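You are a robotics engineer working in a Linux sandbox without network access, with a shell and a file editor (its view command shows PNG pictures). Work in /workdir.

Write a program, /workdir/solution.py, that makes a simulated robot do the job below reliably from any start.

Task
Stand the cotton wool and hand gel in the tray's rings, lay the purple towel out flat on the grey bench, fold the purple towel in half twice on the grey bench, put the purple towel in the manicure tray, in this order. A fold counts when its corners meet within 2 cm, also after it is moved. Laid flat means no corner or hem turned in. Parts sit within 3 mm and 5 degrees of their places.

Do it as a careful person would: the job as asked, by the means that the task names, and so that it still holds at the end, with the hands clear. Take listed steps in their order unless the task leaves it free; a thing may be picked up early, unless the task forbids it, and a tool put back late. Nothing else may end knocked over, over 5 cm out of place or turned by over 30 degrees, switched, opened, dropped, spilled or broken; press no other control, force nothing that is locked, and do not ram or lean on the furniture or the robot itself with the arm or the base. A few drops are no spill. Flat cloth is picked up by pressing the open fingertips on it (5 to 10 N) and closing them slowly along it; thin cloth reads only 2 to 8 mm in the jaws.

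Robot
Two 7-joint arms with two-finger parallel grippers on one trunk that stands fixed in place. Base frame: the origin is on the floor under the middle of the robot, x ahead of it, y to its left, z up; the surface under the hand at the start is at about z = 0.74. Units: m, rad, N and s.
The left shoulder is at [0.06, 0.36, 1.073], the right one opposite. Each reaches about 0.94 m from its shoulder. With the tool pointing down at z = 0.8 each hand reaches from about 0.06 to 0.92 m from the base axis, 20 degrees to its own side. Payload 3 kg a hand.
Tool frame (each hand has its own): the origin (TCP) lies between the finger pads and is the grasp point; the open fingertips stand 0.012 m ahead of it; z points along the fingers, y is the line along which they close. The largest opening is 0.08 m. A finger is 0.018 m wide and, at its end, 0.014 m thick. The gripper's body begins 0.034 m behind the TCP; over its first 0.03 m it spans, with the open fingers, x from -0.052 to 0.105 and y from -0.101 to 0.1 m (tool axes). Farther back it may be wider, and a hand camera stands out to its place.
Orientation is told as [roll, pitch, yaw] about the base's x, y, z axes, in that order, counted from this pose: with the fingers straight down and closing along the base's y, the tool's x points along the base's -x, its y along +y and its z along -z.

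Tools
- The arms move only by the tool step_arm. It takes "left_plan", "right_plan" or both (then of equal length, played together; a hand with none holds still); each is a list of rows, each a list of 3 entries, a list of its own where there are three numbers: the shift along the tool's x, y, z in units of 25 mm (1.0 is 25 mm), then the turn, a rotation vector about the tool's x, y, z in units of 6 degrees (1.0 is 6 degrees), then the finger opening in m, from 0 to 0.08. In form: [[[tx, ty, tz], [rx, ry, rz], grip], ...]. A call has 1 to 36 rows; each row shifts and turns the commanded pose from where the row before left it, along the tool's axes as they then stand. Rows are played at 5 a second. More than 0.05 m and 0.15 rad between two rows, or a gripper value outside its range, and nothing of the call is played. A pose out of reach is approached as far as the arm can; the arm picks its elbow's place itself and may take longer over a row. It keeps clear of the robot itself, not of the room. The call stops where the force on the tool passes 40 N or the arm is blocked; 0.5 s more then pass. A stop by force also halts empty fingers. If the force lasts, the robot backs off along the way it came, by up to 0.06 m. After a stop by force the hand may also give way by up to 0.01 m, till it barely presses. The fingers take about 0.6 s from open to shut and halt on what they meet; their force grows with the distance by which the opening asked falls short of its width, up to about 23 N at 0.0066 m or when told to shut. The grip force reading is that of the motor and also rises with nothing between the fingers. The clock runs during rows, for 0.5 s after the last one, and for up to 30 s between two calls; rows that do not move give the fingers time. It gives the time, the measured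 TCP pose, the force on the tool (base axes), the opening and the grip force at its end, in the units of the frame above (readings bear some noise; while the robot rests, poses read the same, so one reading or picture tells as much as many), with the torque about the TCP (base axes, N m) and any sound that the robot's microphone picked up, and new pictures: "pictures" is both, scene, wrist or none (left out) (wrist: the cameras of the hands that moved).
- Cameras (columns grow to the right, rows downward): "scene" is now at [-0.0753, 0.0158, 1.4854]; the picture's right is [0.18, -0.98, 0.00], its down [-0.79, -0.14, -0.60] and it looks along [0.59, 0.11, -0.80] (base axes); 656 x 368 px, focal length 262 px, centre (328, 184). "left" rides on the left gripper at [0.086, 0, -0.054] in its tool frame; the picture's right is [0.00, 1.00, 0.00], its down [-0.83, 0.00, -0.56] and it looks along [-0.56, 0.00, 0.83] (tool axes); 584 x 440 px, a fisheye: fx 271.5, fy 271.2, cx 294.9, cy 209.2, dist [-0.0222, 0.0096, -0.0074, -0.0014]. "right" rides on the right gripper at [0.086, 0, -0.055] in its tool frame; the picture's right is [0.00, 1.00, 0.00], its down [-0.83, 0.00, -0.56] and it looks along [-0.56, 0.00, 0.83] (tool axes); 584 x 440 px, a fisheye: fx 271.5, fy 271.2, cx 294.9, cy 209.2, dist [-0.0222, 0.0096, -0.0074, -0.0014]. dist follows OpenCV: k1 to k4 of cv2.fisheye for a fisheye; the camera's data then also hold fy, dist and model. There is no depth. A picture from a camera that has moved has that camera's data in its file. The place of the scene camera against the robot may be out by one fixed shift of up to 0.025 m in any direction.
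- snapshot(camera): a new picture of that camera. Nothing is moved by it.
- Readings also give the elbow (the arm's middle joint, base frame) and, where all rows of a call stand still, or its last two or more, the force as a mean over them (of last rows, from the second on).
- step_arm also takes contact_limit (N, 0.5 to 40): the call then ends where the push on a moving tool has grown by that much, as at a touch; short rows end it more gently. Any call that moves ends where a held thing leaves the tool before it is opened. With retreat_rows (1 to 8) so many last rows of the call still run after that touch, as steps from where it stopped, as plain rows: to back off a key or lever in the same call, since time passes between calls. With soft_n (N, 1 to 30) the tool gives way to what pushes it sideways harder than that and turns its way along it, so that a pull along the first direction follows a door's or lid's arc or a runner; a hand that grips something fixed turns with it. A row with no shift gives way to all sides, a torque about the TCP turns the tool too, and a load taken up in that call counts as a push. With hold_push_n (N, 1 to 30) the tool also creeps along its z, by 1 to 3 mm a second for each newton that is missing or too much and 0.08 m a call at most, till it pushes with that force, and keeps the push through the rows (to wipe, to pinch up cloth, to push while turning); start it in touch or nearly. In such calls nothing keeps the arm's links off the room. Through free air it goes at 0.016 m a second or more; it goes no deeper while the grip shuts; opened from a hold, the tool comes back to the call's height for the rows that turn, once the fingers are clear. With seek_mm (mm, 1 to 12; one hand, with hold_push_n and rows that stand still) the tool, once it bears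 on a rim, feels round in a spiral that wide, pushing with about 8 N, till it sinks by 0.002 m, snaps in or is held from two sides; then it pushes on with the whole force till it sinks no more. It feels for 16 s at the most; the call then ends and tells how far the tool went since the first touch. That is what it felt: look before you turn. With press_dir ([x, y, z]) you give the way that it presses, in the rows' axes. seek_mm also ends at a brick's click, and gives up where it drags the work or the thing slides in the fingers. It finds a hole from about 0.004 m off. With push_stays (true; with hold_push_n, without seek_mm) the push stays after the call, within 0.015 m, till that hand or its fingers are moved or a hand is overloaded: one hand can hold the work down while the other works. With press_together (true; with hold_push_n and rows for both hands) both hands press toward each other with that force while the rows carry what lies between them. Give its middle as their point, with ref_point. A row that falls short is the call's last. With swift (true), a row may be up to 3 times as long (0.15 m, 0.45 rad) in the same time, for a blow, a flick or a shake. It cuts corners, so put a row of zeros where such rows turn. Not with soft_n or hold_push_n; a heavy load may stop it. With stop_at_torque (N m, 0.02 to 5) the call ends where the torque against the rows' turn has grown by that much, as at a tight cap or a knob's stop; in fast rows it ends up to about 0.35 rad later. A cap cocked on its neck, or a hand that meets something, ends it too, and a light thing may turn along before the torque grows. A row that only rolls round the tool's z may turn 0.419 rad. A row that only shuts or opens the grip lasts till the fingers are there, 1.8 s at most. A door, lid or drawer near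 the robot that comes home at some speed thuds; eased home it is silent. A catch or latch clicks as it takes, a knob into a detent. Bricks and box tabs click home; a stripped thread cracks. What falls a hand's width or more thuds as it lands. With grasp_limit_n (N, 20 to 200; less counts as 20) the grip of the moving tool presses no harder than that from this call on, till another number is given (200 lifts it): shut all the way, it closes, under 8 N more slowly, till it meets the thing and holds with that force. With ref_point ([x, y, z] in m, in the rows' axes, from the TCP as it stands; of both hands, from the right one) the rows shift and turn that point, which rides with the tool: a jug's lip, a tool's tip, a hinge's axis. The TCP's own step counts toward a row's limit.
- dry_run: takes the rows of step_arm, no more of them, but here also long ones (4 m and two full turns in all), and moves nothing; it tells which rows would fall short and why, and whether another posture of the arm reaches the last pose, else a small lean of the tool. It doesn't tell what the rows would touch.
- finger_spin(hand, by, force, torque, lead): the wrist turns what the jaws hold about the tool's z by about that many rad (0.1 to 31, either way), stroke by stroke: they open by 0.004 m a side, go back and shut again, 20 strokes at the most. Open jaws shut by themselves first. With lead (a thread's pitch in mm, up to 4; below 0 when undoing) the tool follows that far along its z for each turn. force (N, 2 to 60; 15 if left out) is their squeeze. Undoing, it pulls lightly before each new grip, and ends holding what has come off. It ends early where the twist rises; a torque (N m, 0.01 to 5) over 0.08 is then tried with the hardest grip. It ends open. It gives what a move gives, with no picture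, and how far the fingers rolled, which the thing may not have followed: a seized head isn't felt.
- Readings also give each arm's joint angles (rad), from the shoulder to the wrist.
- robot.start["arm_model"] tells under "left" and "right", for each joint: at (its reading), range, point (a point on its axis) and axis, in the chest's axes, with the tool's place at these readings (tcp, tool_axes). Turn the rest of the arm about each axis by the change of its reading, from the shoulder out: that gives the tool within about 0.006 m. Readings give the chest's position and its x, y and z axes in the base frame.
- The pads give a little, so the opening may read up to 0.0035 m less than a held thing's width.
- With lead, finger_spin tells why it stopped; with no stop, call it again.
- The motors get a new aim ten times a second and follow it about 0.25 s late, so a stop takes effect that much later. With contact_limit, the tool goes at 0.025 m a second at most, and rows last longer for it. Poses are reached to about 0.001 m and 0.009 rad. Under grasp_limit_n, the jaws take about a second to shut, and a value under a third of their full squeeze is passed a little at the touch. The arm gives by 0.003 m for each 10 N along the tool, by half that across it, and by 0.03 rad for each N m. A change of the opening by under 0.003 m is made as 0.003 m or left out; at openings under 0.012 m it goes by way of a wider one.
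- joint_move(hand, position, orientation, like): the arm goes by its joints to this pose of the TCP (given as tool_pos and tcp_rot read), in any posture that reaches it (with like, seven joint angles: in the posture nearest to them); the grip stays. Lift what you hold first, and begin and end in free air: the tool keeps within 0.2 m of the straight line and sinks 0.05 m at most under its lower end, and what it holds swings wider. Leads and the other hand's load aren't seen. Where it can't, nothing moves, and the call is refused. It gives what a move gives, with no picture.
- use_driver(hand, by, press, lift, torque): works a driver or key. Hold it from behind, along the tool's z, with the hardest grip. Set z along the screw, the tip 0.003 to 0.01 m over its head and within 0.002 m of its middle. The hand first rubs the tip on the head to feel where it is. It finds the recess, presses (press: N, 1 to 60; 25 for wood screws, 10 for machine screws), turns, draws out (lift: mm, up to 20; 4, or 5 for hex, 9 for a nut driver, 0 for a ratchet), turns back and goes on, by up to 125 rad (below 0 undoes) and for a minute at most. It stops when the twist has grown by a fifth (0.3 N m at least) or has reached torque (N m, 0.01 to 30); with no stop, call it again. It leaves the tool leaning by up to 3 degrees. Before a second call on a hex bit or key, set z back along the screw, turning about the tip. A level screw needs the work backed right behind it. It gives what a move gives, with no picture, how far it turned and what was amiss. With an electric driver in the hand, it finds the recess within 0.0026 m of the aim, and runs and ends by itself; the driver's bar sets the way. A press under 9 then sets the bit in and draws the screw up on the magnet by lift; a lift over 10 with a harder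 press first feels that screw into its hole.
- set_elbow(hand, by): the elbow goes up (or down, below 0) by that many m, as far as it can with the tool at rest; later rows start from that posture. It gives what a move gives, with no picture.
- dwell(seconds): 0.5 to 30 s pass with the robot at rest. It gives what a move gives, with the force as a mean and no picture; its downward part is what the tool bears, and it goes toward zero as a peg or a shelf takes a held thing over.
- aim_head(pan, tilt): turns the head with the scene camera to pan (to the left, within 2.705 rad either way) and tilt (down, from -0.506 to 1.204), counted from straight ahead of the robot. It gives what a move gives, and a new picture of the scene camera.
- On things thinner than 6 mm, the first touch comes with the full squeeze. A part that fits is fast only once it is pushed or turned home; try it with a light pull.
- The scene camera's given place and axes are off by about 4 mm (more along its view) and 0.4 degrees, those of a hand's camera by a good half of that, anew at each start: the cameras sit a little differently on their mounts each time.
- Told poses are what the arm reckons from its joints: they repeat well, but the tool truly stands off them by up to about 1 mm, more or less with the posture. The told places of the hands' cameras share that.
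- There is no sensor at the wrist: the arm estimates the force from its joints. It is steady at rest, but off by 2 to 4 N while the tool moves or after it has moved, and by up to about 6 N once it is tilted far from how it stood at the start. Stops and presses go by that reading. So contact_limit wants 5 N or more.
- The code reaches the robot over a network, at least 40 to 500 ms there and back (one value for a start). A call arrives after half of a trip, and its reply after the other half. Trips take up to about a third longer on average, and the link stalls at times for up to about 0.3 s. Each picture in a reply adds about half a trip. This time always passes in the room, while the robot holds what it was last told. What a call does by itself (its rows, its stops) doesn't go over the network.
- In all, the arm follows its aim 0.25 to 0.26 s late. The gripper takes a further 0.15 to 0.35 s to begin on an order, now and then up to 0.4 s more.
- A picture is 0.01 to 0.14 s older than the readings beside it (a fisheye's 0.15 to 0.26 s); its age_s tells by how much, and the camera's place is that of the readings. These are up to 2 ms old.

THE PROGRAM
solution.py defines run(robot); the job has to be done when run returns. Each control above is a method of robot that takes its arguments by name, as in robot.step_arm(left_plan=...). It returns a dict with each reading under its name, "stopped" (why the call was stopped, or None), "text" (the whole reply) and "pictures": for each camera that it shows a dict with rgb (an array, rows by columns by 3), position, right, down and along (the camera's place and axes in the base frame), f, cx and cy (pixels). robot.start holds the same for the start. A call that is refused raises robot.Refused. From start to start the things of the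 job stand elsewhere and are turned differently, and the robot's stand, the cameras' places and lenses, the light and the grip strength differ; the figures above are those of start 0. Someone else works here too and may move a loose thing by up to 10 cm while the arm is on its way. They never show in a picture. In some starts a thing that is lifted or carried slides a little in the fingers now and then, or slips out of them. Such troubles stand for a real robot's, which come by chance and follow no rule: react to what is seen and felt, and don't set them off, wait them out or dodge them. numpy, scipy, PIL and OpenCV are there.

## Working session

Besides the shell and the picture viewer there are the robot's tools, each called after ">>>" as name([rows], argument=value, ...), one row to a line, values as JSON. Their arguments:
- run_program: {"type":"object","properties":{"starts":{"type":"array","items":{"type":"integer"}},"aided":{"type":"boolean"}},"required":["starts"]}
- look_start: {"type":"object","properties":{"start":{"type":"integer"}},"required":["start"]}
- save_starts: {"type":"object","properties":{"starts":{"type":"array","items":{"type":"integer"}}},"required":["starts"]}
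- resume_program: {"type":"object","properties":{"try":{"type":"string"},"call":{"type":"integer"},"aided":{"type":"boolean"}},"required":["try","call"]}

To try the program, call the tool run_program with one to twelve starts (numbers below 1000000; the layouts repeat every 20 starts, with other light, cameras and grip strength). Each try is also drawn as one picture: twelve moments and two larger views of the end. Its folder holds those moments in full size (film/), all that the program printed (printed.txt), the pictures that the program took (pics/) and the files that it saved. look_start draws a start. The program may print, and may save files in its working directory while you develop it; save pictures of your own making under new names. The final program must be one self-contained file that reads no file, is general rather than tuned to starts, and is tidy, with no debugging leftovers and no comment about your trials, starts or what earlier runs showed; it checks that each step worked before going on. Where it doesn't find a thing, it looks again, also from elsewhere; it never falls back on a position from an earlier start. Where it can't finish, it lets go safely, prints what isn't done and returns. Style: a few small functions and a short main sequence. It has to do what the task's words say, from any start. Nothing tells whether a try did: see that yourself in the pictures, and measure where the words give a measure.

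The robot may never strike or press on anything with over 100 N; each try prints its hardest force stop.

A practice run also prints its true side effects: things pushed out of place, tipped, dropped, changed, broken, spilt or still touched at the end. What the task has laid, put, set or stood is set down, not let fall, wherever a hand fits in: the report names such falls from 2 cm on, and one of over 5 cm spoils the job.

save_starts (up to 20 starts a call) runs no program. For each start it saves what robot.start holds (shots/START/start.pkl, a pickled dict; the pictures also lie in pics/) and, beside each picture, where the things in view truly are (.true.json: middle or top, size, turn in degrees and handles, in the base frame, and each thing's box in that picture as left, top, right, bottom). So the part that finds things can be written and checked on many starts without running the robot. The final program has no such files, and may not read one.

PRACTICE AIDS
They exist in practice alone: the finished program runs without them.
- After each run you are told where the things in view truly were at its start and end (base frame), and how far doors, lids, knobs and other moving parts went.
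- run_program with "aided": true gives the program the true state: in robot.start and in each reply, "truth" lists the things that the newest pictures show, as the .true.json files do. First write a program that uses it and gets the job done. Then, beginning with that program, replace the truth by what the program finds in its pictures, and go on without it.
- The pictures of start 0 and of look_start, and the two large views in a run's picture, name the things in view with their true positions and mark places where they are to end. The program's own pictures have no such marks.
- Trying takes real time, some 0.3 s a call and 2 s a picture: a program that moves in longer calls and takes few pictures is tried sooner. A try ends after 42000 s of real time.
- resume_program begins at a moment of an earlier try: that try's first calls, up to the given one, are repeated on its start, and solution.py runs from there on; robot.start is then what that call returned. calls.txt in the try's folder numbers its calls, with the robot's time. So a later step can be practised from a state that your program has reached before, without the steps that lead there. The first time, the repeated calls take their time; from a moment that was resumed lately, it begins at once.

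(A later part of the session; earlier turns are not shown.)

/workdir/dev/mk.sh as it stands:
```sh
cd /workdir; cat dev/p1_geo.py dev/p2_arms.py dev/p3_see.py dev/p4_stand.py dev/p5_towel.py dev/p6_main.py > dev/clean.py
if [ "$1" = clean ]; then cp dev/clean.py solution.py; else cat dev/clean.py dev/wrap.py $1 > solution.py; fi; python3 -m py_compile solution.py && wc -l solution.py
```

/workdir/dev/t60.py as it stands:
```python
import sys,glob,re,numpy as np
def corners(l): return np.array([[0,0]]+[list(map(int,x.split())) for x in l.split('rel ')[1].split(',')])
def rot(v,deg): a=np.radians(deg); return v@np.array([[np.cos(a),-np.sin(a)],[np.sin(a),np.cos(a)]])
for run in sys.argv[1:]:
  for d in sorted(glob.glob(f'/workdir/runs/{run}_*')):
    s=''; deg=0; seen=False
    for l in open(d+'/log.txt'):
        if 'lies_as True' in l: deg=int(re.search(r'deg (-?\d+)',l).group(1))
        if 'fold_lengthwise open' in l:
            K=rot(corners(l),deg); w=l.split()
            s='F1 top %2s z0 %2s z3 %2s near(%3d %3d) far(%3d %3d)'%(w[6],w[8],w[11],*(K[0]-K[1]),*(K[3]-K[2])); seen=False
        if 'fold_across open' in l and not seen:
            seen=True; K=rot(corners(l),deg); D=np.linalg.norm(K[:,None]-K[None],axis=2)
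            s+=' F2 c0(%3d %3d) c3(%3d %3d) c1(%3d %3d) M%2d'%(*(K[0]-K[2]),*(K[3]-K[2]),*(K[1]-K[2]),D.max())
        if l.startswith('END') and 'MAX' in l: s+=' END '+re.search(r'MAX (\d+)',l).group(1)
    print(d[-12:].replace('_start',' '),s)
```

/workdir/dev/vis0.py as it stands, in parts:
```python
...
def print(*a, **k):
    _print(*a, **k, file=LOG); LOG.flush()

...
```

>>> run_program(starts=[367,368,369,370,371,372,375,377,380,382,383,394], aided=true)

```text
start 367: the program ran to its end; ended at 181 s after 65 calls; force stops 0; side effects: none; picture: runs/043_start367/film.png
truly, at the start (base frame, m): manicure tray middle [0.534, 0.255, 0.75], turned -101.0 degrees; cotton wool jar middle [0.536, 0.497, 0.774], turned -87.0 degrees; hand gel bottle middle [0.429, 0.493, 0.784], turned -103.0 degrees; purple towel middle [0.536, -0.093, 0.761], its own corners [[0.589, -0.059, 0.743], [0.521, 0.012, 0.743], [0.431, -0.01, 0.744], [0.477, -0.269, 0.753]], 36% lying open; grey bench top [0.647, -0.31, 0.74], turned 90.0 degrees; manicure tray top [0.526, 0.212, 0.744], turned 79.0 degrees; yellow powder jar middle [0.611, -0.39, 0.761], turned -90.0 degrees; green lacquer bottle middle [0.676, -0.39, 0.774], turned -90.0 degrees; black powder jar middle [0.546, -0.39, 0.761], turned -90.0 degrees; red lacquer bottle middle [0.741, -0.39, 0.774], turned -90.0 degrees; beige powder jar middle [0.611, -0.455, 0.761], turned -90.0 degrees; orange lacquer bottle middle [0.676, -0.455, 0.774], turned -90.0 degrees; purple powder jar middle [0.546, -0.455, 0.761], turned -90.0 degrees; blue lacquer bottle middle [0.741, -0.455, 0.774], turned -90.0 degrees; stepped side middle [0.639, -0.519, 0.801], turned -90.0 degrees; stepped side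 middle [0.639, -0.571, 0.801], turned -90.0 degrees
truly, at the end (base frame, m): manicure tray middle [0.534, 0.255, 0.75], turned -101.0 degrees; cotton wool jar middle [0.536, 0.497, 0.774], turned -87.0 degrees; hand gel bottle middle [0.429, 0.493, 0.784], turned -103.0 degrees; purple towel middle [0.523, 0.21, 0.756], its own corners [[0.642, 0.247, 0.759], [0.63, 0.258, 0.766], [0.637, 0.247, 0.747], [0.641, 0.249, 0.753]], 27% lying open; grey bench top [0.647, -0.31, 0.74], turned 90.0 degrees; manicure tray top [0.526, 0.212, 0.744], turned 79.0 degrees; purple powder jar middle [0.546, -0.455, 0.761], turned -90.0 degrees; black powder jar middle [0.546, -0.39, 0.761], turned -90.0 degrees; beige powder jar middle [0.611, -0.455, 0.761], turned -90.0 degrees; stepped side middle [0.639, -0.519, 0.801], turned -90.0 degrees; yellow powder jar middle [0.611, -0.39, 0.761], turned -90.0 degrees; stepped side middle [0.639, -0.571, 0.801], turned -90.0 degrees; slotted block middle [0.639, -0.545, 0.748], turned -90.0 degrees; orange lacquer bottle middle [0.676, -0.455, 0.774], turned -90.0 degrees; silver glitter pot middle [0.551, -0.665, 0.753], turned -90.0 degrees; green lacquer bottle middle [0.676, -0.39, 0.774], turned -90.0 degrees

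start 368: the program ran to its end; ended at 186 s after 65 calls; force stops 0; side effects: none; picture: runs/043_start368/film.png
truly, at the start (base frame, m): manicure tray middle [0.497, 0.242, 0.75], turned -81.0 degrees; cotton wool jar middle [0.497, 0.507, 0.774], turned -90.0 degrees; hand gel bottle middle [0.431, 0.455, 0.784], turned -81.0 degrees; purple towel middle [0.455, -0.073, 0.763], its own corners [[0.521, -0.054, 0.743], [0.478, 0.028, 0.743], [0.355, 0.023, 0.745], [0.354, -0.227, 0.753]], 34% lying open; grey bench top [0.647, -0.31, 0.74], turned 90.0 degrees; manicure tray top [0.504, 0.199, 0.744], turned 99.0 degrees; green lacquer bottle middle [0.676, -0.39, 0.774], turned -90.0 degrees; yellow powder jar middle [0.611, -0.39, 0.761], turned -90.0 degrees; red lacquer bottle middle [0.741, -0.39, 0.774], turned -90.0 degrees; black powder jar middle [0.546, -0.39, 0.761], turned -90.0 degrees; orange lacquer bottle middle [0.676, -0.455, 0.774], turned -90.0 degrees; beige powder jar middle [0.611, -0.455, 0.761], turned -90.0 degrees; blue lacquer bottle middle [0.741, -0.455, 0.774], turned -90.0 degrees; purple powder jar middle [0.546, -0.455, 0.761], turned -90.0 degrees; stepped side middle [0.639, -0.519, 0.801], turned -90.0 degrees; rack nut middle [0.771, -0.52, 0.746], turned -90.0 degrees
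truly, at the end (base frame, m): manicure tray middle [0.497, 0.242, 0.75], turned -81.0 degrees; cotton wool jar middle [0.497, 0.507, 0.774], turned -90.0 degrees; hand gel bottle middle [0.431, 0.455, 0.784], turned -81.0 degrees; purple towel middle [0.511, 0.202, 0.756], its own corners [[0.612, 0.274, 0.761], [0.596, 0.278, 0.767], [0.606, 0.281, 0.747], [0.605, 0.282, 0.761]], 26% lying open; grey bench top [0.647, -0.31, 0.74], turned 90.0 degrees; manicure tray top [0.504, 0.199, 0.744], turned 99.0 degrees; purple powder jar middle [0.546, -0.455, 0.761], turned -90.0 degrees; black powder jar middle [0.546, -0.39, 0.761], turned -90.0 degrees; beige powder jar middle [0.611, -0.455, 0.761], turned -90.0 degrees; stepped side middle [0.639, -0.519, 0.801], turned -90.0 degrees; yellow powder jar middle [0.611, -0.39, 0.761], turned -90.0 degrees; stepped side middle [0.639, -0.571, 0.801], turned -90.0 degrees; slotted block middle [0.639, -0.545, 0.748], turned -90.0 degrees; orange lacquer bottle middle [0.676, -0.455, 0.774], turned -90.0 degrees; silver glitter pot middle [0.551, -0.665, 0.753], turned -90.0 degrees; green lacquer bottle middle [0.676, -0.39, 0.774], turned -90.0 degrees

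start 369: the program ran to its end; ended at 179 s after 65 calls; force stops 0; side effects: none; picture: runs/043_start369/film.png
truly, at the start (base frame, m): manicure tray middle [0.438, 0.243, 0.75], turned -93.0 degrees; cotton wool jar middle [0.508, 0.446, 0.774], turned -94.0 degrees; hand gel bottle middle [0.418, 0.471, 0.784], turned -61.0 degrees; purple towel middle [0.476, -0.068, 0.761], its own corners [[0.529, -0.029, 0.743], [0.46, 0.031, 0.743], [0.362, 0.008, 0.746], [0.431, -0.247, 0.751]], 33% lying open; grey bench top [0.647, -0.31, 0.74], turned 90.0 degrees; manicure tray top [0.436, 0.199, 0.744], turned 87.0 degrees; green lacquer bottle middle [0.676, -0.39, 0.774], turned -90.0 degrees; yellow powder jar middle [0.611, -0.39, 0.761], turned -90.0 degrees; red lacquer bottle middle [0.741, -0.39, 0.774], turned -90.0 degrees; black powder jar middle [0.546, -0.39, 0.761], turned -90.0 degrees; orange lacquer bottle middle [0.676, -0.455, 0.774], turned -90.0 degrees; beige powder jar middle [0.611, -0.455, 0.761], turned -90.0 degrees; blue lacquer bottle middle [0.741, -0.455, 0.774], turned -90.0 degrees; purple powder jar middle [0.546, -0.455, 0.761], turned -90.0 degrees; stepped side middle [0.639, -0.519, 0.801], turned -90.0 degrees; rack nut middle [0.771, -0.52, 0.746], turned -90.0 degrees
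truly, at the end (base frame, m): manicure tray middle [0.438, 0.243, 0.75], turned -93.0 degrees; cotton wool jar middle [0.508, 0.446, 0.774], turned -94.0 degrees; hand gel bottle middle [0.418, 0.471, 0.784], turned -61.0 degrees; purple towel middle [0.436, 0.199, 0.756], its own corners [[0.549, 0.252, 0.76], [0.536, 0.26, 0.766], [0.544, 0.256, 0.747], [0.546, 0.257, 0.757]], 26% lying open; grey bench top [0.647, -0.31, 0.74], turned 90.0 degrees; manicure tray top [0.436, 0.199, 0.744], turned 87.0 degrees; purple powder jar middle [0.546, -0.455, 0.761], turned -90.0 degrees; black powder jar middle [0.546, -0.39, 0.761], turned -90.0 degrees; beige powder jar middle [0.611, -0.455, 0.761], turned -90.0 degrees; stepped side middle [0.639, -0.519, 0.801], turned -90.0 degrees; yellow powder jar middle [0.611, -0.39, 0.761], turned -90.0 degrees; stepped side middle [0.639, -0.571, 0.801], turned -90.0 degrees; slotted block middle [0.639, -0.545, 0.748], turned -90.0 degrees; orange lacquer bottle middle [0.676, -0.455, 0.774], turned -90.0 degrees; silver glitter pot middle [0.551, -0.665, 0.753], turned -90.0 degrees; green lacquer bottle middle [0.676, -0.39, 0.774], turned -90.0 degrees

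start 370: the program ran to its end; ended at 181 s after 65 calls; force stops 0; side effects: none; picture: runs/043_start370/film.png
truly, at the start (base frame, m): manicure tray middle [0.464, 0.257, 0.75], turned -99.0 degrees; cotton wool jar middle [0.504, 0.5, 0.774], turned -93.0 degrees; hand gel bottle middle [0.411, 0.483, 0.784], turned -97.0 degrees; purple towel middle [0.486, -0.085, 0.761], its own corners [[0.553, -0.063, 0.743], [0.502, 0.017, 0.743], [0.419, 0.034, 0.758], [0.378, -0.227, 0.752]], 33% lying open; grey bench top [0.647, -0.31, 0.74], turned 90.0 degrees; manicure tray top [0.457, 0.214, 0.744], turned 81.0 degrees; black powder jar middle [0.546, -0.39, 0.761], turned -90.0 degrees; yellow powder jar middle [0.611, -0.39, 0.761], turned -90.0 degrees; green lacquer bottle middle [0.676, -0.39, 0.774], turned -90.0 degrees; purple powder jar middle [0.546, -0.455, 0.761], turned -90.0 degrees; red lacquer bottle middle [0.741, -0.39, 0.774], turned -90.0 degrees; beige powder jar middle [0.611, -0.455, 0.761], turned -90.0 degrees; orange lacquer bottle middle [0.676, -0.455, 0.774], turned -90.0 degrees; blue lacquer bottle middle [0.741, -0.455, 0.774], turned -90.0 degrees; stepped side middle [0.639, -0.519, 0.801], turned -90.0 degrees
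truly, at the end (base frame, m): manicure tray middle [0.464, 0.257, 0.75], turned -99.0 degrees; cotton wool jar middle [0.504, 0.5, 0.774], turned -93.0 degrees; hand gel bottle middle [0.411, 0.483, 0.784], turned -97.0 degrees; purple towel middle [0.455, 0.217, 0.755], its own corners [[0.573, 0.263, 0.761], [0.559, 0.266, 0.766], [0.563, 0.263, 0.747], [0.572, 0.262, 0.755]], 26% lying open; grey bench top [0.647, -0.31, 0.74], turned 90.0 degrees; manicure tray top [0.457, 0.214, 0.744], turned 81.0 degrees; purple powder jar middle [0.546, -0.455, 0.761], turned -90.0 degrees; black powder jar middle [0.546, -0.39, 0.761], turned -90.0 degrees; beige powder jar middle [0.611, -0.455, 0.761], turned -90.0 degrees; stepped side middle [0.639, -0.519, 0.801], turned -90.0 degrees; yellow powder jar middle [0.611, -0.39, 0.761], turned -90.0 degrees; stepped side middle [0.639, -0.571, 0.801], turned -90.0 degrees; slotted block middle [0.639, -0.545, 0.748], turned -90.0 degrees; orange lacquer bottle middle [0.676, -0.455, 0.774], turned -90.0 degrees; silver glitter pot middle [0.551, -0.665, 0.753], turned -90.0 degrees; green lacquer bottle middle [0.676, -0.39, 0.774], turned -90.0 degrees

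start 371: the program ran to its end; ended at 259 s after 83 calls; force stops 0; side effects: none; picture: runs/043_start371/film.png
truly, at the start (base frame, m): manicure tray middle [0.438, 0.243, 0.75], turned -88.0 degrees; cotton wool jar middle [0.527, 0.471, 0.774], turned -106.0 degrees; hand gel bottle middle [0.409, 0.492, 0.784], turned -85.0 degrees; purple towel middle [0.459, -0.071, 0.764], its own corners [[0.51, -0.031, 0.743], [0.436, 0.026, 0.743], [0.338, -0.011, 0.744], [0.409, -0.241, 0.754]], 32% lying open; grey bench top [0.647, -0.31, 0.74], turned 90.0 degrees; manicure tray top [0.439, 0.199, 0.744], turned 92.0 degrees; black powder jar middle [0.546, -0.39, 0.761], turned -90.0 degrees; yellow powder jar middle [0.611, -0.39, 0.761], turned -90.0 degrees; green lacquer bottle middle [0.676, -0.39, 0.774], turned -90.0 degrees; red lacquer bottle middle [0.741, -0.39, 0.774], turned -90.0 degrees; purple powder jar middle [0.546, -0.455, 0.761], turned -90.0 degrees; beige powder jar middle [0.611, -0.455, 0.761], turned -90.0 degrees; orange lacquer bottle middle [0.676, -0.455, 0.774], turned -90.0 degrees; blue lacquer bottle middle [0.741, -0.455, 0.774], turned -90.0 degrees
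truly, at the end (base frame, m): manicure tray middle [0.438, 0.243, 0.75], turned -88.0 degrees; cotton wool jar middle [0.527, 0.471, 0.774], turned -106.0 degrees; hand gel bottle middle [0.409, 0.492, 0.784], turned -85.0 degrees; purple towel middle [0.446, 0.195, 0.756], its own corners [[0.559, 0.246, 0.76], [0.548, 0.253, 0.766], [0.556, 0.253, 0.747], [0.555, 0.251, 0.757]], 26% lying open; grey bench top [0.647, -0.31, 0.74], turned 90.0 degrees; manicure tray top [0.439, 0.199, 0.744], turned 92.0 degrees; purple powder jar middle [0.546, -0.455, 0.761], turned -90.0 degrees; black powder jar middle [0.546, -0.39, 0.761], turned -90.0 degrees; beige powder jar middle [0.611, -0.455, 0.761], turned -90.0 degrees; stepped side middle [0.639, -0.519, 0.801], turned -90.0 degrees; yellow powder jar middle [0.611, -0.39, 0.761], turned -90.0 degrees; stepped side middle [0.639, -0.571, 0.801], turned -90.0 degrees; slotted block middle [0.639, -0.545, 0.748], turned -90.0 degrees; orange lacquer bottle middle [0.676, -0.455, 0.774], turned -90.0 degrees; silver glitter pot middle [0.551, -0.665, 0.753], turned -90.0 degrees; green lacquer bottle middle [0.676, -0.39, 0.774], turned -90.0 degrees

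start 372: the program ran to its end; ended at 190 s after 65 calls; force stops 0; side effects: none; picture: runs/043_start372/film.png
truly, at the start (base frame, m): manicure tray middle [0.466, 0.263, 0.75], turned -83.0 degrees; cotton wool jar middle [0.49, 0.48, 0.774], turned -67.0 degrees; hand gel bottle middle [0.403, 0.467, 0.784], turned -74.0 degrees; purple towel middle [0.503, -0.045, 0.762], its own corners [[0.567, -0.014, 0.743], [0.517, 0.06, 0.743], [0.391, 0.034, 0.75], [0.421, -0.201, 0.753]], 31% lying open; grey bench top [0.647, -0.31, 0.74], turned 90.0 degrees; manicure tray top [0.471, 0.22, 0.744], turned 97.0 degrees; black powder jar middle [0.546, -0.39, 0.761], turned -90.0 degrees; yellow powder jar middle [0.611, -0.39, 0.761], turned -90.0 degrees; green lacquer bottle middle [0.676, -0.39, 0.774], turned -90.0 degrees; red lacquer bottle middle [0.741, -0.39, 0.774], turned -90.0 degrees; purple powder jar middle [0.546, -0.455, 0.761], turned -90.0 degrees; beige powder jar middle [0.611, -0.455, 0.761], turned -90.0 degrees; orange lacquer bottle middle [0.676, -0.455, 0.774], turned -90.0 degrees; blue lacquer bottle middle [0.741, -0.455, 0.774], turned -90.0 degrees; stepped side middle [0.639, -0.519, 0.801], turned -90.0 degrees
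truly, at the end (base frame, m): manicure tray middle [0.466, 0.263, 0.75], turned -83.0 degrees; cotton wool jar middle [0.49, 0.48, 0.774], turned -67.0 degrees; hand gel bottle middle [0.403, 0.467, 0.784], turned -74.0 degrees; purple towel middle [0.475, 0.218, 0.756], its own corners [[0.582, 0.284, 0.759], [0.569, 0.289, 0.765], [0.578, 0.287, 0.747], [0.577, 0.287, 0.754]], 26% lying open; grey bench top [0.647, -0.31, 0.74], turned 90.0 degrees; manicure tray top [0.471, 0.22, 0.744], turned 97.0 degrees; purple powder jar middle [0.546, -0.455, 0.761], turned -90.0 degrees; black powder jar middle [0.546, -0.39, 0.761], turned -90.0 degrees; beige powder jar middle [0.611, -0.455, 0.761], turned -90.0 degrees; stepped side middle [0.639, -0.519, 0.801], turned -90.0 degrees; yellow powder jar middle [0.611, -0.39, 0.761], turned -90.0 degrees; stepped side middle [0.639, -0.571, 0.801], turned -90.0 degrees; slotted block middle [0.639, -0.545, 0.748], turned -90.0 degrees; orange lacquer bottle middle [0.676, -0.455, 0.774], turned -90.0 degrees; silver glitter pot middle [0.551, -0.665, 0.753], turned -90.0 degrees; green lacquer bottle middle [0.676, -0.39, 0.774], turned -90.0 degrees

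start 375: the program ran to its end; ended at 187 s after 65 calls; force stops 0; side effects: none; picture: runs/043_start375/film.png
truly, at the start (base frame, m): manicure tray middle [0.491, 0.268, 0.75], turned -88.0 degrees; cotton wool jar middle [0.501, 0.473, 0.774], turned -78.0 degrees; hand gel bottle middle [0.404, 0.489, 0.784], turned -73.0 degrees; purple towel middle [0.476, -0.182, 0.761], its own corners [[0.525, -0.137, 0.743], [0.457, -0.076, 0.743], [0.359, -0.114, 0.745], [0.446, -0.362, 0.753]], 34% lying open; grey bench top [0.647, -0.31, 0.74], turned 90.0 degrees; manicure tray top [0.492, 0.225, 0.744], turned 92.0 degrees; black powder jar middle [0.546, -0.39, 0.761], turned -90.0 degrees; yellow powder jar middle [0.611, -0.39, 0.761], turned -90.0 degrees; purple powder jar middle [0.546, -0.455, 0.761], turned -90.0 degrees; green lacquer bottle middle [0.676, -0.39, 0.774], turned -90.0 degrees; beige powder jar middle [0.611, -0.455, 0.761], turned -90.0 degrees; orange lacquer bottle middle [0.676, -0.455, 0.774], turned -90.0 degrees; red lacquer bottle middle [0.741, -0.39, 0.774], turned -90.0 degrees
truly, at the end (base frame, m): manicure tray middle [0.491, 0.268, 0.75], turned -88.0 degrees; cotton wool jar middle [0.501, 0.473, 0.774], turned -78.0 degrees; hand gel bottle middle [0.404, 0.489, 0.784], turned -73.0 degrees; purple towel middle [0.491, 0.228, 0.755], its own corners [[0.597, 0.3, 0.764], [0.584, 0.296, 0.768], [0.592, 0.293, 0.747], [0.593, 0.294, 0.756]], 26% lying open; grey bench top [0.647, -0.31, 0.74], turned 90.0 degrees; manicure tray top [0.492, 0.225, 0.744], turned 92.0 degrees; purple powder jar middle [0.546, -0.455, 0.761], turned -90.0 degrees; black powder jar middle [0.546, -0.39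, 0.761], turned -90.0 degrees; beige powder jar middle [0.611, -0.455, 0.761], turned -90.0 degrees; stepped side middle [0.639, -0.519, 0.801], turned -90.0 degrees; yellow powder jar middle [0.611, -0.39, 0.761], turned -90.0 degrees; stepped side middle [0.639, -0.571, 0.801], turned -90.0 degrees; slotted block middle [0.639, -0.545, 0.748], turned -90.0 degrees; orange lacquer bottle middle [0.676, -0.455, 0.774], turned -90.0 degrees; silver glitter pot middle [0.551, -0.665, 0.753], turned -90.0 degrees; green lacquer bottle middle [0.676, -0.39, 0.774], turned -90.0 degrees

start 377: the program ran to its end; ended at 172 s after 65 calls; force stops 0; side effects: none; picture: runs/043_start377/film.png
truly, at the start (base frame, m): manicure tray middle [0.476, 0.2, 0.75], turned 90.0 degrees; cotton wool jar middle [0.506, 0.421, 0.774], turned -83.0 degrees; hand gel bottle middle [0.409, 0.426, 0.784], turned -74.0 degrees; purple towel middle [0.472, -0.139, 0.763], its own corners [[0.535, -0.122, 0.743], [0.491, -0.036, 0.743], [0.377, -0.043, 0.744], [0.372, -0.295, 0.753]], 34% lying open; grey bench top [0.647, -0.36, 0.74], turned 90.0 degrees; manicure tray top [0.477, 0.244, 0.744], turned -90.0 degrees; yellow powder jar middle [0.611, -0.44, 0.761], turned -90.0 degrees; green lacquer bottle middle [0.676, -0.44, 0.774], turned -90.0 degrees; black powder jar middle [0.546, -0.44, 0.761], turned -90.0 degrees; red lacquer bottle middle [0.741, -0.44, 0.774], turned -90.0 degrees; beige powder jar middle [0.611, -0.505, 0.761], turned -90.0 degrees; orange lacquer bottle middle [0.676, -0.505, 0.774], turned -90.0 degrees; purple powder jar middle [0.546, -0.505, 0.761], turned -90.0 degrees; blue lacquer bottle middle [0.741, -0.505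, 0.774], turned -90.0 degrees; stepped side middle [0.639, -0.569, 0.801], turned -90.0 degrees; stepped side middle [0.639, -0.621, 0.801], turned -90.0 degrees
truly, at the end (base frame, m): manicure tray middle [0.476, 0.2, 0.75], turned 90.0 degrees; cotton wool jar middle [0.506, 0.421, 0.774], turned -83.0 degrees; hand gel bottle middle [0.409, 0.426, 0.784], turned -74.0 degrees; purple towel middle [0.472, 0.244, 0.756], its own corners [[0.583, 0.302, 0.76], [0.57, 0.308, 0.767], [0.577, 0.3, 0.747], [0.577, 0.309, 0.758]], 25% lying open; grey bench top [0.647, -0.36, 0.74], turned 90.0 degrees; manicure tray top [0.477, 0.244, 0.744], turned -90.0 degrees; purple powder jar middle [0.546, -0.505, 0.761], turned -90.0 degrees; black powder jar middle [0.546, -0.44, 0.761], turned -90.0 degrees; beige powder jar middle [0.611, -0.505, 0.761], turned -90.0 degrees; yellow powder jar middle [0.611, -0.44, 0.761], turned -90.0 degrees; stepped side middle [0.639, -0.569, 0.801], turned -90.0 degrees; orange lacquer bottle middle [0.676, -0.505, 0.774], turned -90.0 degrees; green lacquer bottle middle [0.676, -0.44, 0.774], turned -90.0 degrees; stepped side middle [0.639, -0.621, 0.801], turned -90.0 degrees; slotted block middle [0.639, -0.595, 0.748], turned -90.0 degrees; silver glitter pot middle [0.551, -0.715, 0.753], turned -90.0 degrees

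start 380: the program ran to its end; ended at 200 s after 67 calls; force stops 0; side effects: none; picture: runs/043_start380/film.png
truly, at the start (base frame, m): manicure tray middle [0.489, 0.246, 0.75], turned -5.0 degrees; cotton wool jar middle [0.528, 0.495, 0.774], turned -118.0 degrees; hand gel bottle middle [0.429, 0.487, 0.784], turned -101.0 degrees; purple towel middle [0.497, -0.038, 0.761], its own corners [[0.565, -0.018, 0.743], [0.523, 0.059, 0.743], [0.428, 0.069, 0.744], [0.375, -0.159, 0.754]], 31% lying open; grey bench top [0.647, -0.31, 0.74], turned 90.0 degrees; manicure tray top [0.532, 0.242, 0.744], turned 175.0 degrees; green lacquer bottle middle [0.676, -0.39, 0.774], turned -90.0 degrees; yellow powder jar middle [0.611, -0.39, 0.761], turned -90.0 degrees; red lacquer bottle middle [0.741, -0.39, 0.774], turned -90.0 degrees; black powder jar middle [0.546, -0.39, 0.761], turned -90.0 degrees; orange lacquer bottle middle [0.676, -0.455, 0.774], turned -90.0 degrees; beige powder jar middle [0.611, -0.455, 0.761], turned -90.0 degrees; blue lacquer bottle middle [0.741, -0.455, 0.774], turned -90.0 degrees; purple powder jar middle [0.546, -0.455, 0.761], turned -90.0 degrees; stepped side middle [0.639, -0.519, 0.801], turned -90.0 degrees; slotted block middle [0.639, -0.545, 0.748], turned -90.0 degrees
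truly, at the end (base frame, m): manicure tray middle [0.489, 0.246, 0.75], turned -5.0 degrees; cotton wool jar middle [0.528, 0.495, 0.774], turned -118.0 degrees; hand gel bottle middle [0.429, 0.487, 0.784], turned -101.0 degrees; purple towel middle [0.531, 0.242, 0.755], its own corners [[0.584, 0.128, 0.759], [0.585, 0.139, 0.766], [0.589, 0.134, 0.747], [0.589, 0.132, 0.756]], 26% lying open; grey bench top [0.647, -0.31, 0.74], turned 90.0 degrees; manicure tray top [0.532, 0.242, 0.744], turned 175.0 degrees; purple powder jar middle [0.546, -0.455, 0.761], turned -90.0 degrees; black powder jar middle [0.546, -0.39, 0.761], turned -90.0 degrees; beige powder jar middle [0.611, -0.455, 0.761], turned -90.0 degrees; stepped side middle [0.639, -0.519, 0.801], turned -90.0 degrees; yellow powder jar middle [0.611, -0.39, 0.761], turned -90.0 degrees; stepped side middle [0.639, -0.571, 0.801], turned -90.0 degrees; slotted block middle [0.639, -0.545, 0.748], turned -90.0 degrees; orange lacquer bottle middle [0.676, -0.455, 0.774], turned -90.0 degrees; silver glitter pot middle [0.551, -0.665, 0.753], turned -90.0 degrees; green lacquer bottle middle [0.676, -0.39, 0.774], turned -90.0 degrees

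start 382: the program ran to its end; ended at 212 s after 66 calls; force stops 0; side effects: none; picture: runs/043_start382/film.png
truly, at the start (base frame, m): manicure tray middle [0.559, 0.149, 0.75], turned -6.0 degrees; cotton wool jar middle [0.524, 0.377, 0.774], turned -89.0 degrees; hand gel bottle middle [0.403, 0.398, 0.784], turned -96.0 degrees; purple towel middle [0.475, -0.217, 0.762], its own corners [[0.537, -0.193, 0.743], [0.488, -0.112, 0.743], [0.378, -0.127, 0.752], [0.401, -0.388, 0.753]], 33% lying open; grey bench top [0.647, -0.41, 0.74], turned 90.0 degrees; manicure tray top [0.602, 0.144, 0.744], turned 174.0 degrees; black powder jar middle [0.546, -0.49, 0.761], turned -90.0 degrees; yellow powder jar middle [0.611, -0.49, 0.761], turned -90.0 degrees; green lacquer bottle middle [0.676, -0.49, 0.774], turned -90.0 degrees; purple powder jar middle [0.546, -0.555, 0.761], turned -90.0 degrees; beige powder jar middle [0.611, -0.555, 0.761], turned -90.0 degrees; red lacquer bottle middle [0.741, -0.49, 0.774], turned -90.0 degrees
truly, at the end (base frame, m): manicure tray middle [0.559, 0.149, 0.75], turned -6.0 degrees; cotton wool jar middle [0.524, 0.377, 0.774], turned -89.0 degrees; hand gel bottle middle [0.403, 0.398, 0.784], turned -96.0 degrees; purple towel middle [0.6, 0.145, 0.756], its own corners [[0.647, 0.029, 0.759], [0.654, 0.041, 0.766], [0.649, 0.035, 0.747], [0.652, 0.033, 0.757]], 26% lying open; grey bench top [0.647, -0.41, 0.74], turned 90.0 degrees; manicure tray top [0.602, 0.144, 0.744], turned 174.0 degrees; black powder jar middle [0.546, -0.49, 0.761], turned -90.0 degrees; purple powder jar middle [0.546, -0.555, 0.761], turned -90.0 degrees; yellow powder jar middle [0.611, -0.49, 0.761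], turned -90.0 degrees; beige powder jar middle [0.611, -0.555, 0.761], turned -90.0 degrees; green lacquer bottle middle [0.676, -0.49, 0.774], turned -90.0 degrees; stepped side middle [0.639, -0.619, 0.801], turned -90.0 degrees; orange lacquer bottle middle [0.676, -0.555, 0.774], turned -90.0 degrees; stepped side middle [0.639, -0.671, 0.801], turned -90.0 degrees; slotted block middle [0.639, -0.645, 0.748], turned -90.0 degrees; red lacquer bottle middle [0.741, -0.49, 0.774], turned -90.0 degrees

start 383: the program ran to its end; ended at 197 s after 66 calls; force stops 0; side effects: none; picture: runs/043_start383/film.png
truly, at the start (base frame, m): manicure tray middle [0.504, 0.308, 0.75], turned -96.0 degrees; cotton wool jar middle [0.5, 0.556, 0.774], turned -74.0 degrees; hand gel bottle middle [0.411, 0.505, 0.784], turned -104.0 degrees; purple towel middle [0.499, -0.025, 0.761], its own corners [[0.56, 0.004, 0.743], [0.517, 0.081, 0.743], [0.413, 0.075, 0.745], [0.415, -0.188, 0.753]], 33% lying open; grey bench top [0.647, -0.26, 0.74], turned 90.0 degrees; manicure tray top [0.5, 0.265, 0.744], turned 84.0 degrees; black powder jar middle [0.546, -0.34, 0.761], turned -90.0 degrees; yellow powder jar middle [0.611, -0.34, 0.761], turned -90.0 degrees; green lacquer bottle middle [0.676, -0.34, 0.774], turned -90.0 degrees
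truly, at the end (base frame, m): manicure tray middle [0.504, 0.308, 0.75], turned -96.0 degrees; cotton wool jar middle [0.5, 0.556, 0.774], turned -74.0 degrees; hand gel bottle middle [0.411, 0.505, 0.784], turned -104.0 degrees; purple towel middle [0.497, 0.263, 0.756], its own corners [[0.614, 0.309, 0.758], [0.601, 0.319, 0.766], [0.608, 0.313, 0.747], [0.608, 0.316, 0.757]], 26% lying open; grey bench top [0.647, -0.26, 0.74], turned 90.0 degrees; manicure tray top [0.5, 0.265, 0.744], turned 84.0 degrees; purple powder jar middle [0.546, -0.405, 0.761], turned -90.0 degrees; stepped side middle [0.639, -0.469, 0.801], turned -90.0 degrees; stepped side middle [0.639, -0.521, 0.801], turned -90.0 degrees; beige powder jar middle [0.611, -0.405, 0.761], turned -90.0 degrees; black powder jar middle [0.546, -0.34, 0.761], turned -90.0 degrees; silver glitter pot middle [0.551, -0.615, 0.753], turned -90.0 degrees; slotted block middle [0.639, -0.495, 0.748], turned -90.0 degrees; yellow powder jar middle [0.611, -0.34, 0.761], turned -90.0 degrees; orange lacquer bottle middle [0.676, -0.405, 0.774], turned -90.0 degrees; gold glitter pot middle [0.551, -0.685, 0.753], turned -90.0 degrees

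start 394: the program ran to its end; ended at 206 s after 74 calls; force stops 0; side effects: none; picture: runs/043_start394/film.png
truly, at the start (base frame, m): manicure tray middle [0.492, 0.364, 0.75], turned -87.0 degrees; cotton wool jar middle [0.52, 0.597, 0.774], turned -116.0 degrees; hand gel bottle middle [0.422, 0.597, 0.784], turned -74.0 degrees; purple towel middle [0.518, 0.023, 0.762], its own corners [[0.58, 0.051, 0.743], [0.525, 0.125, 0.743], [0.426, 0.116, 0.744], [0.433, -0.142, 0.753]], 35% lying open; grey bench top [0.647, -0.21, 0.74], turned 90.0 degrees; manicure tray top [0.494, 0.321, 0.744], turned 93.0 degrees; yellow powder jar middle [0.611, -0.29, 0.761], turned -90.0 degrees; green lacquer bottle middle [0.676, -0.29, 0.774], turned -90.0 degrees; black powder jar middle [0.546, -0.29, 0.761], turned -90.0 degrees; red lacquer bottle middle [0.741, -0.29, 0.774], turned -90.0 degrees; beige powder jar middle [0.611, -0.355, 0.761], turned -90.0 degrees; orange lacquer bottle middle [0.676, -0.355, 0.774], turned -90.0 degrees; purple powder jar middle [0.546, -0.355, 0.761], turned -90.0 degrees; blue lacquer bottle middle [0.741, -0.355, 0.774], turned -90.0 degrees; stepped side middle [0.639, -0.419, 0.801], turned -90.0 degrees; stepped side middle [0.639, -0.471, 0.801], turned -90.0 degrees
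truly, at the end (base frame, m): manicure tray middle [0.492, 0.364, 0.75], turned -87.0 degrees; cotton wool jar middle [0.52, 0.597, 0.774], turned -116.0 degrees; hand gel bottle middle [0.422, 0.597, 0.784], turned -74.0 degrees; purple towel middle [0.502, 0.328, 0.757], its own corners [[0.587, 0.413, 0.76], [0.581, 0.41, 0.765], [0.588, 0.409, 0.747], [0.589, 0.408, 0.754]], 24% lying open; grey bench top [0.647, -0.21, 0.74], turned 90.0 degrees; manicure tray top [0.494, 0.321, 0.744], turned 93.0 degrees; silver glitter pot middle [0.551, -0.565, 0.753], turned -90.0 degrees; purple powder jar middle [0.546, -0.355, 0.761], turned -90.0 degrees; stepped side middle [0.639, -0.471, 0.801], turned -90.0 degrees; stepped side middle [0.639, -0.419, 0.801], turned -90.0 degrees; beige powder jar middle [0.611, -0.355, 0.761], turned -90.0 degrees; gold glitter pot middle [0.551, -0.635, 0.753], turned -90.0 degrees; slotted block middle [0.639, -0.445, 0.748], turned -90.0 degrees; black powder jar middle [0.546, -0.29, 0.761], turned -90.0 degrees; orange lacquer bottle middle [0.676, -0.355, 0.774], turned -90.0 degrees; yellow powder jar middle [0.611, -0.29, 0.761], turned -90.0 degrees
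```

```bash
cd /workdir; python3 dev/t60.py 043; for d in runs/043_*; do echo -n "${d: -3}: "; grep -h -E "shortfall|SETBACK|REACH|Traceback|lay_flat|unfold" $d/log.txt | sed -E 's/^ *[0-9]+ ([0-9]+s )?//; s/ (top|z) .*//' | cut -c1-70| tr '\n' ';'; echo; done; tail -22 runs/043_start394/log.txt | cut -c1-170
```

```text
043 367 F1 top 25 z0 11 z3 20 near(  9   1) far(  6  -3) F2 c0(  9   2) c3(  6   1) c1( -5   6) M15 END 16
043 368 F1 top 27 z0  9 z3 21 near( 11  -4) far(  8  -3) F2 c0( 16  -9) c3(  6   0) c1(  4  -1) M18 END 16
043 369 F1 top 24 z0 12 z3 22 near(  9   4) far(  5  -3) F2 c0( 10  -4) c3(  5   0) c1( -2  -2) M13 END 15
043 370 F1 top 26 z0  8 z3 20 near( 11  12) far( 11  -3) F2 c0( 13   1) c3( 12   0) c1( -1  -4) M15 END 14
043 371 F1 top 22 z0  9 z3 22 near(  8   0) far(  5  -4) F2 c0( 13  -5) c3(  5   0) c1(  2   0) M14 END 13
043 372 F1 top 26 z0  9 z3 21 near( 11   8) far(  6  -3) F2 c0( 16   0) c3(  7   0) c1(  3   0) M16 END 13
043 375 F1 top 26 z0  4 z3 21 near( 11  14) far(  5  -2) F2 c0(  8   7) c3(  4   1) c1( -4  -1) M16 END 13
043 377 F1 top 25 z0  7 z3 22 near(  3   5) far(  1   4) F2 c0(  8   3) c3(  0   8) c1( -7   5) M16 END 14
043 380 F1 top 26 z0  9 z3 21 near(  9   6) far(  4  -4) F2 c0(  9  -2) c3(  4   0) c1( -3  -5) M13 END 11
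043 382 F1 top 26 z0 15 z3 22 near( 10   3) far(  6  -2) F2 c0( 10   0) c3(  6   3) c1( -4   2) M14 END 13
043 383 F1 top 24 z0 12 z3 21 near(  5  -1) far(  6  -1) F2 c0( 13  -3) c3(  5   3) c1(  0   1) M13 END 16
043 394 F1 top 26 z0 11 z3 21 near( 13   6) far(  3  -5) F2 c0( 10   5) c3(  2   1) c1(  4   3) M12 END 8
367: lay_flat open 1.00;shortfall 5;unfold open 0.99;shortfall 9;
368: lay_flat open 1.00;shortfall 3;unfold open 0.99;shortfall 3;
369: lay_flat open 1.00;shortfall 5;unfold open 0.99;shortfall 3;
370: lay_flat open 1.00;shortfall 6;unfold open 1.00;shortfall 2;
371: lay_flat open 1.00;shortfall 4;unfold open 1.00;shortfall 18;unfold open 1.00;shortfall 5;
372: lay_flat open 1.00;shortfall 7;unfold open 1.00;shortfall 5;
375: lay_flat open 1.00;shortfall 8;unfold open 0.98;shortfall 5;
377: lay_flat open 1.00;shortfall 4;unfold open 0.99;shortfall 2;
380: lay_flat open 0.99;shortfall 5;unfold open 1.00;shortfall 4;
382: lay_flat open 1.00;shortfall 4;unfold open 1.00;shortfall 3;
383: lay_flat open 1.00;shortfall 6;unfold open 0.98;shortfall 3;
394: lay_flat open 1.00;shortfall 5;unfold open 0.99;lay_flat open 1.00;shortfall 7;
39 111s lies_as True size 438 278 deg 0 blunt 5 4 4 3 err -3 -3, -2 -2, -2 -7, 0 0
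44 123s pinch o 44 46
47 131s fold_lengthwise open 0.52 top 26 z 11 4 3 21 d01 14 d23 5 d03 419 d12 429 MAX 432 | 333 150 rel -13 -6, 416 -17, 419 -22
48 136s lies_as False size 446 143 deg -3 blunt 2 10 6 3 err 3 3, -13 -132, -3 -130, 3 -2
48 136s lies_as True size 450 145 deg -3 blunt 2 11 6 3 err 2 4, -15 -133, 0 -130, 2 4
48 136s shortfall 7
  F2 l x 330 o 482 c0 3 65 -6 c1 -10 58 -13 c2 419 47
  F2 l x 351 o 68 c0 -16 61 8 c1 -30 41 -15 c2 394 48
  F2 l x 352 o 68 c0 -12 63 9 c1 -28 42 -16 c2 394 47
52 144s pinch o 68
  F2 l x 701 o 66 c0 21 60 15 c1 -21 50 -10 c2 44 58
  F2 l x 712 o 396 c0 39 60 -1 c1 19 60 14 c2 33 57
  F2 l x 722 o 396 c0 34 62 -146 c1 28 60 -140 c2 23 57
55 153s fold_across open 0.27 top 43 z 14 20 3 9 d01 6 d23 3 d03 8 d12 5 MAX 12 | 756 137 rel -6 -2, -11 -5, -8 -4
56 155s lies_as True size 230 144 deg -0 blunt 7 3 9 4 err -219 14, -204 -128, 14 -130, 4 5
58 161s look_at_stack 534 69 deg 2 size 248 147
62 170s slide_stack open 0.27 top 43 z 14 20 3 9 d01 6 d23 3 d03 9 d12 5 MAX 12 | 898 395 rel -6 -2, -11 -5, -8 -5
64 175s look_at_stack 671 337 deg -2 size 251 144
68 185s pinch o 185
71 197s draw_in open 0.24 top 48 z 20 25 7 14 d01 6 d23 1 d03 5 d12 7 MAX 8 | 587 413 rel -6 -3, 1 -4, 2 -5
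73 203s look_at_stack 396 300 deg 14 size 245 151
END 205s cot(520 597 774 t0) han(422 597 784 t0) man(492 364 750 t0) open 0.24 top 48 z 20 25 7 14 d01 6 d23 1 d03 5 d12 7 MAX 8 | 587 413 rel -6 -3, 1 -4, 2 -5
```

```bash
cd /workdir; sh dev/mk.sh clean; cp solution.py dev/final_b.py; md5sum solution.py; python3 -m pyflakes solution.py 2>&1 | head
cat > dev/t63.py <<'E'
# paste-free check of unaided runs: calls, printed text
import sys,glob
for d in sorted(glob.glob(f'/workdir/runs/{sys.argv[1]}_*')):
    print(d[-4:], sum(1 for _ in open(d+'/calls.txt')), repr(open(d+'/printed.txt').read()[:200]))
E
```

```text
896 solution.py
7e08d205ff8fa383fdc57c5d65e2fd8b  solution.py
python3.13: No module named pyflakes
```

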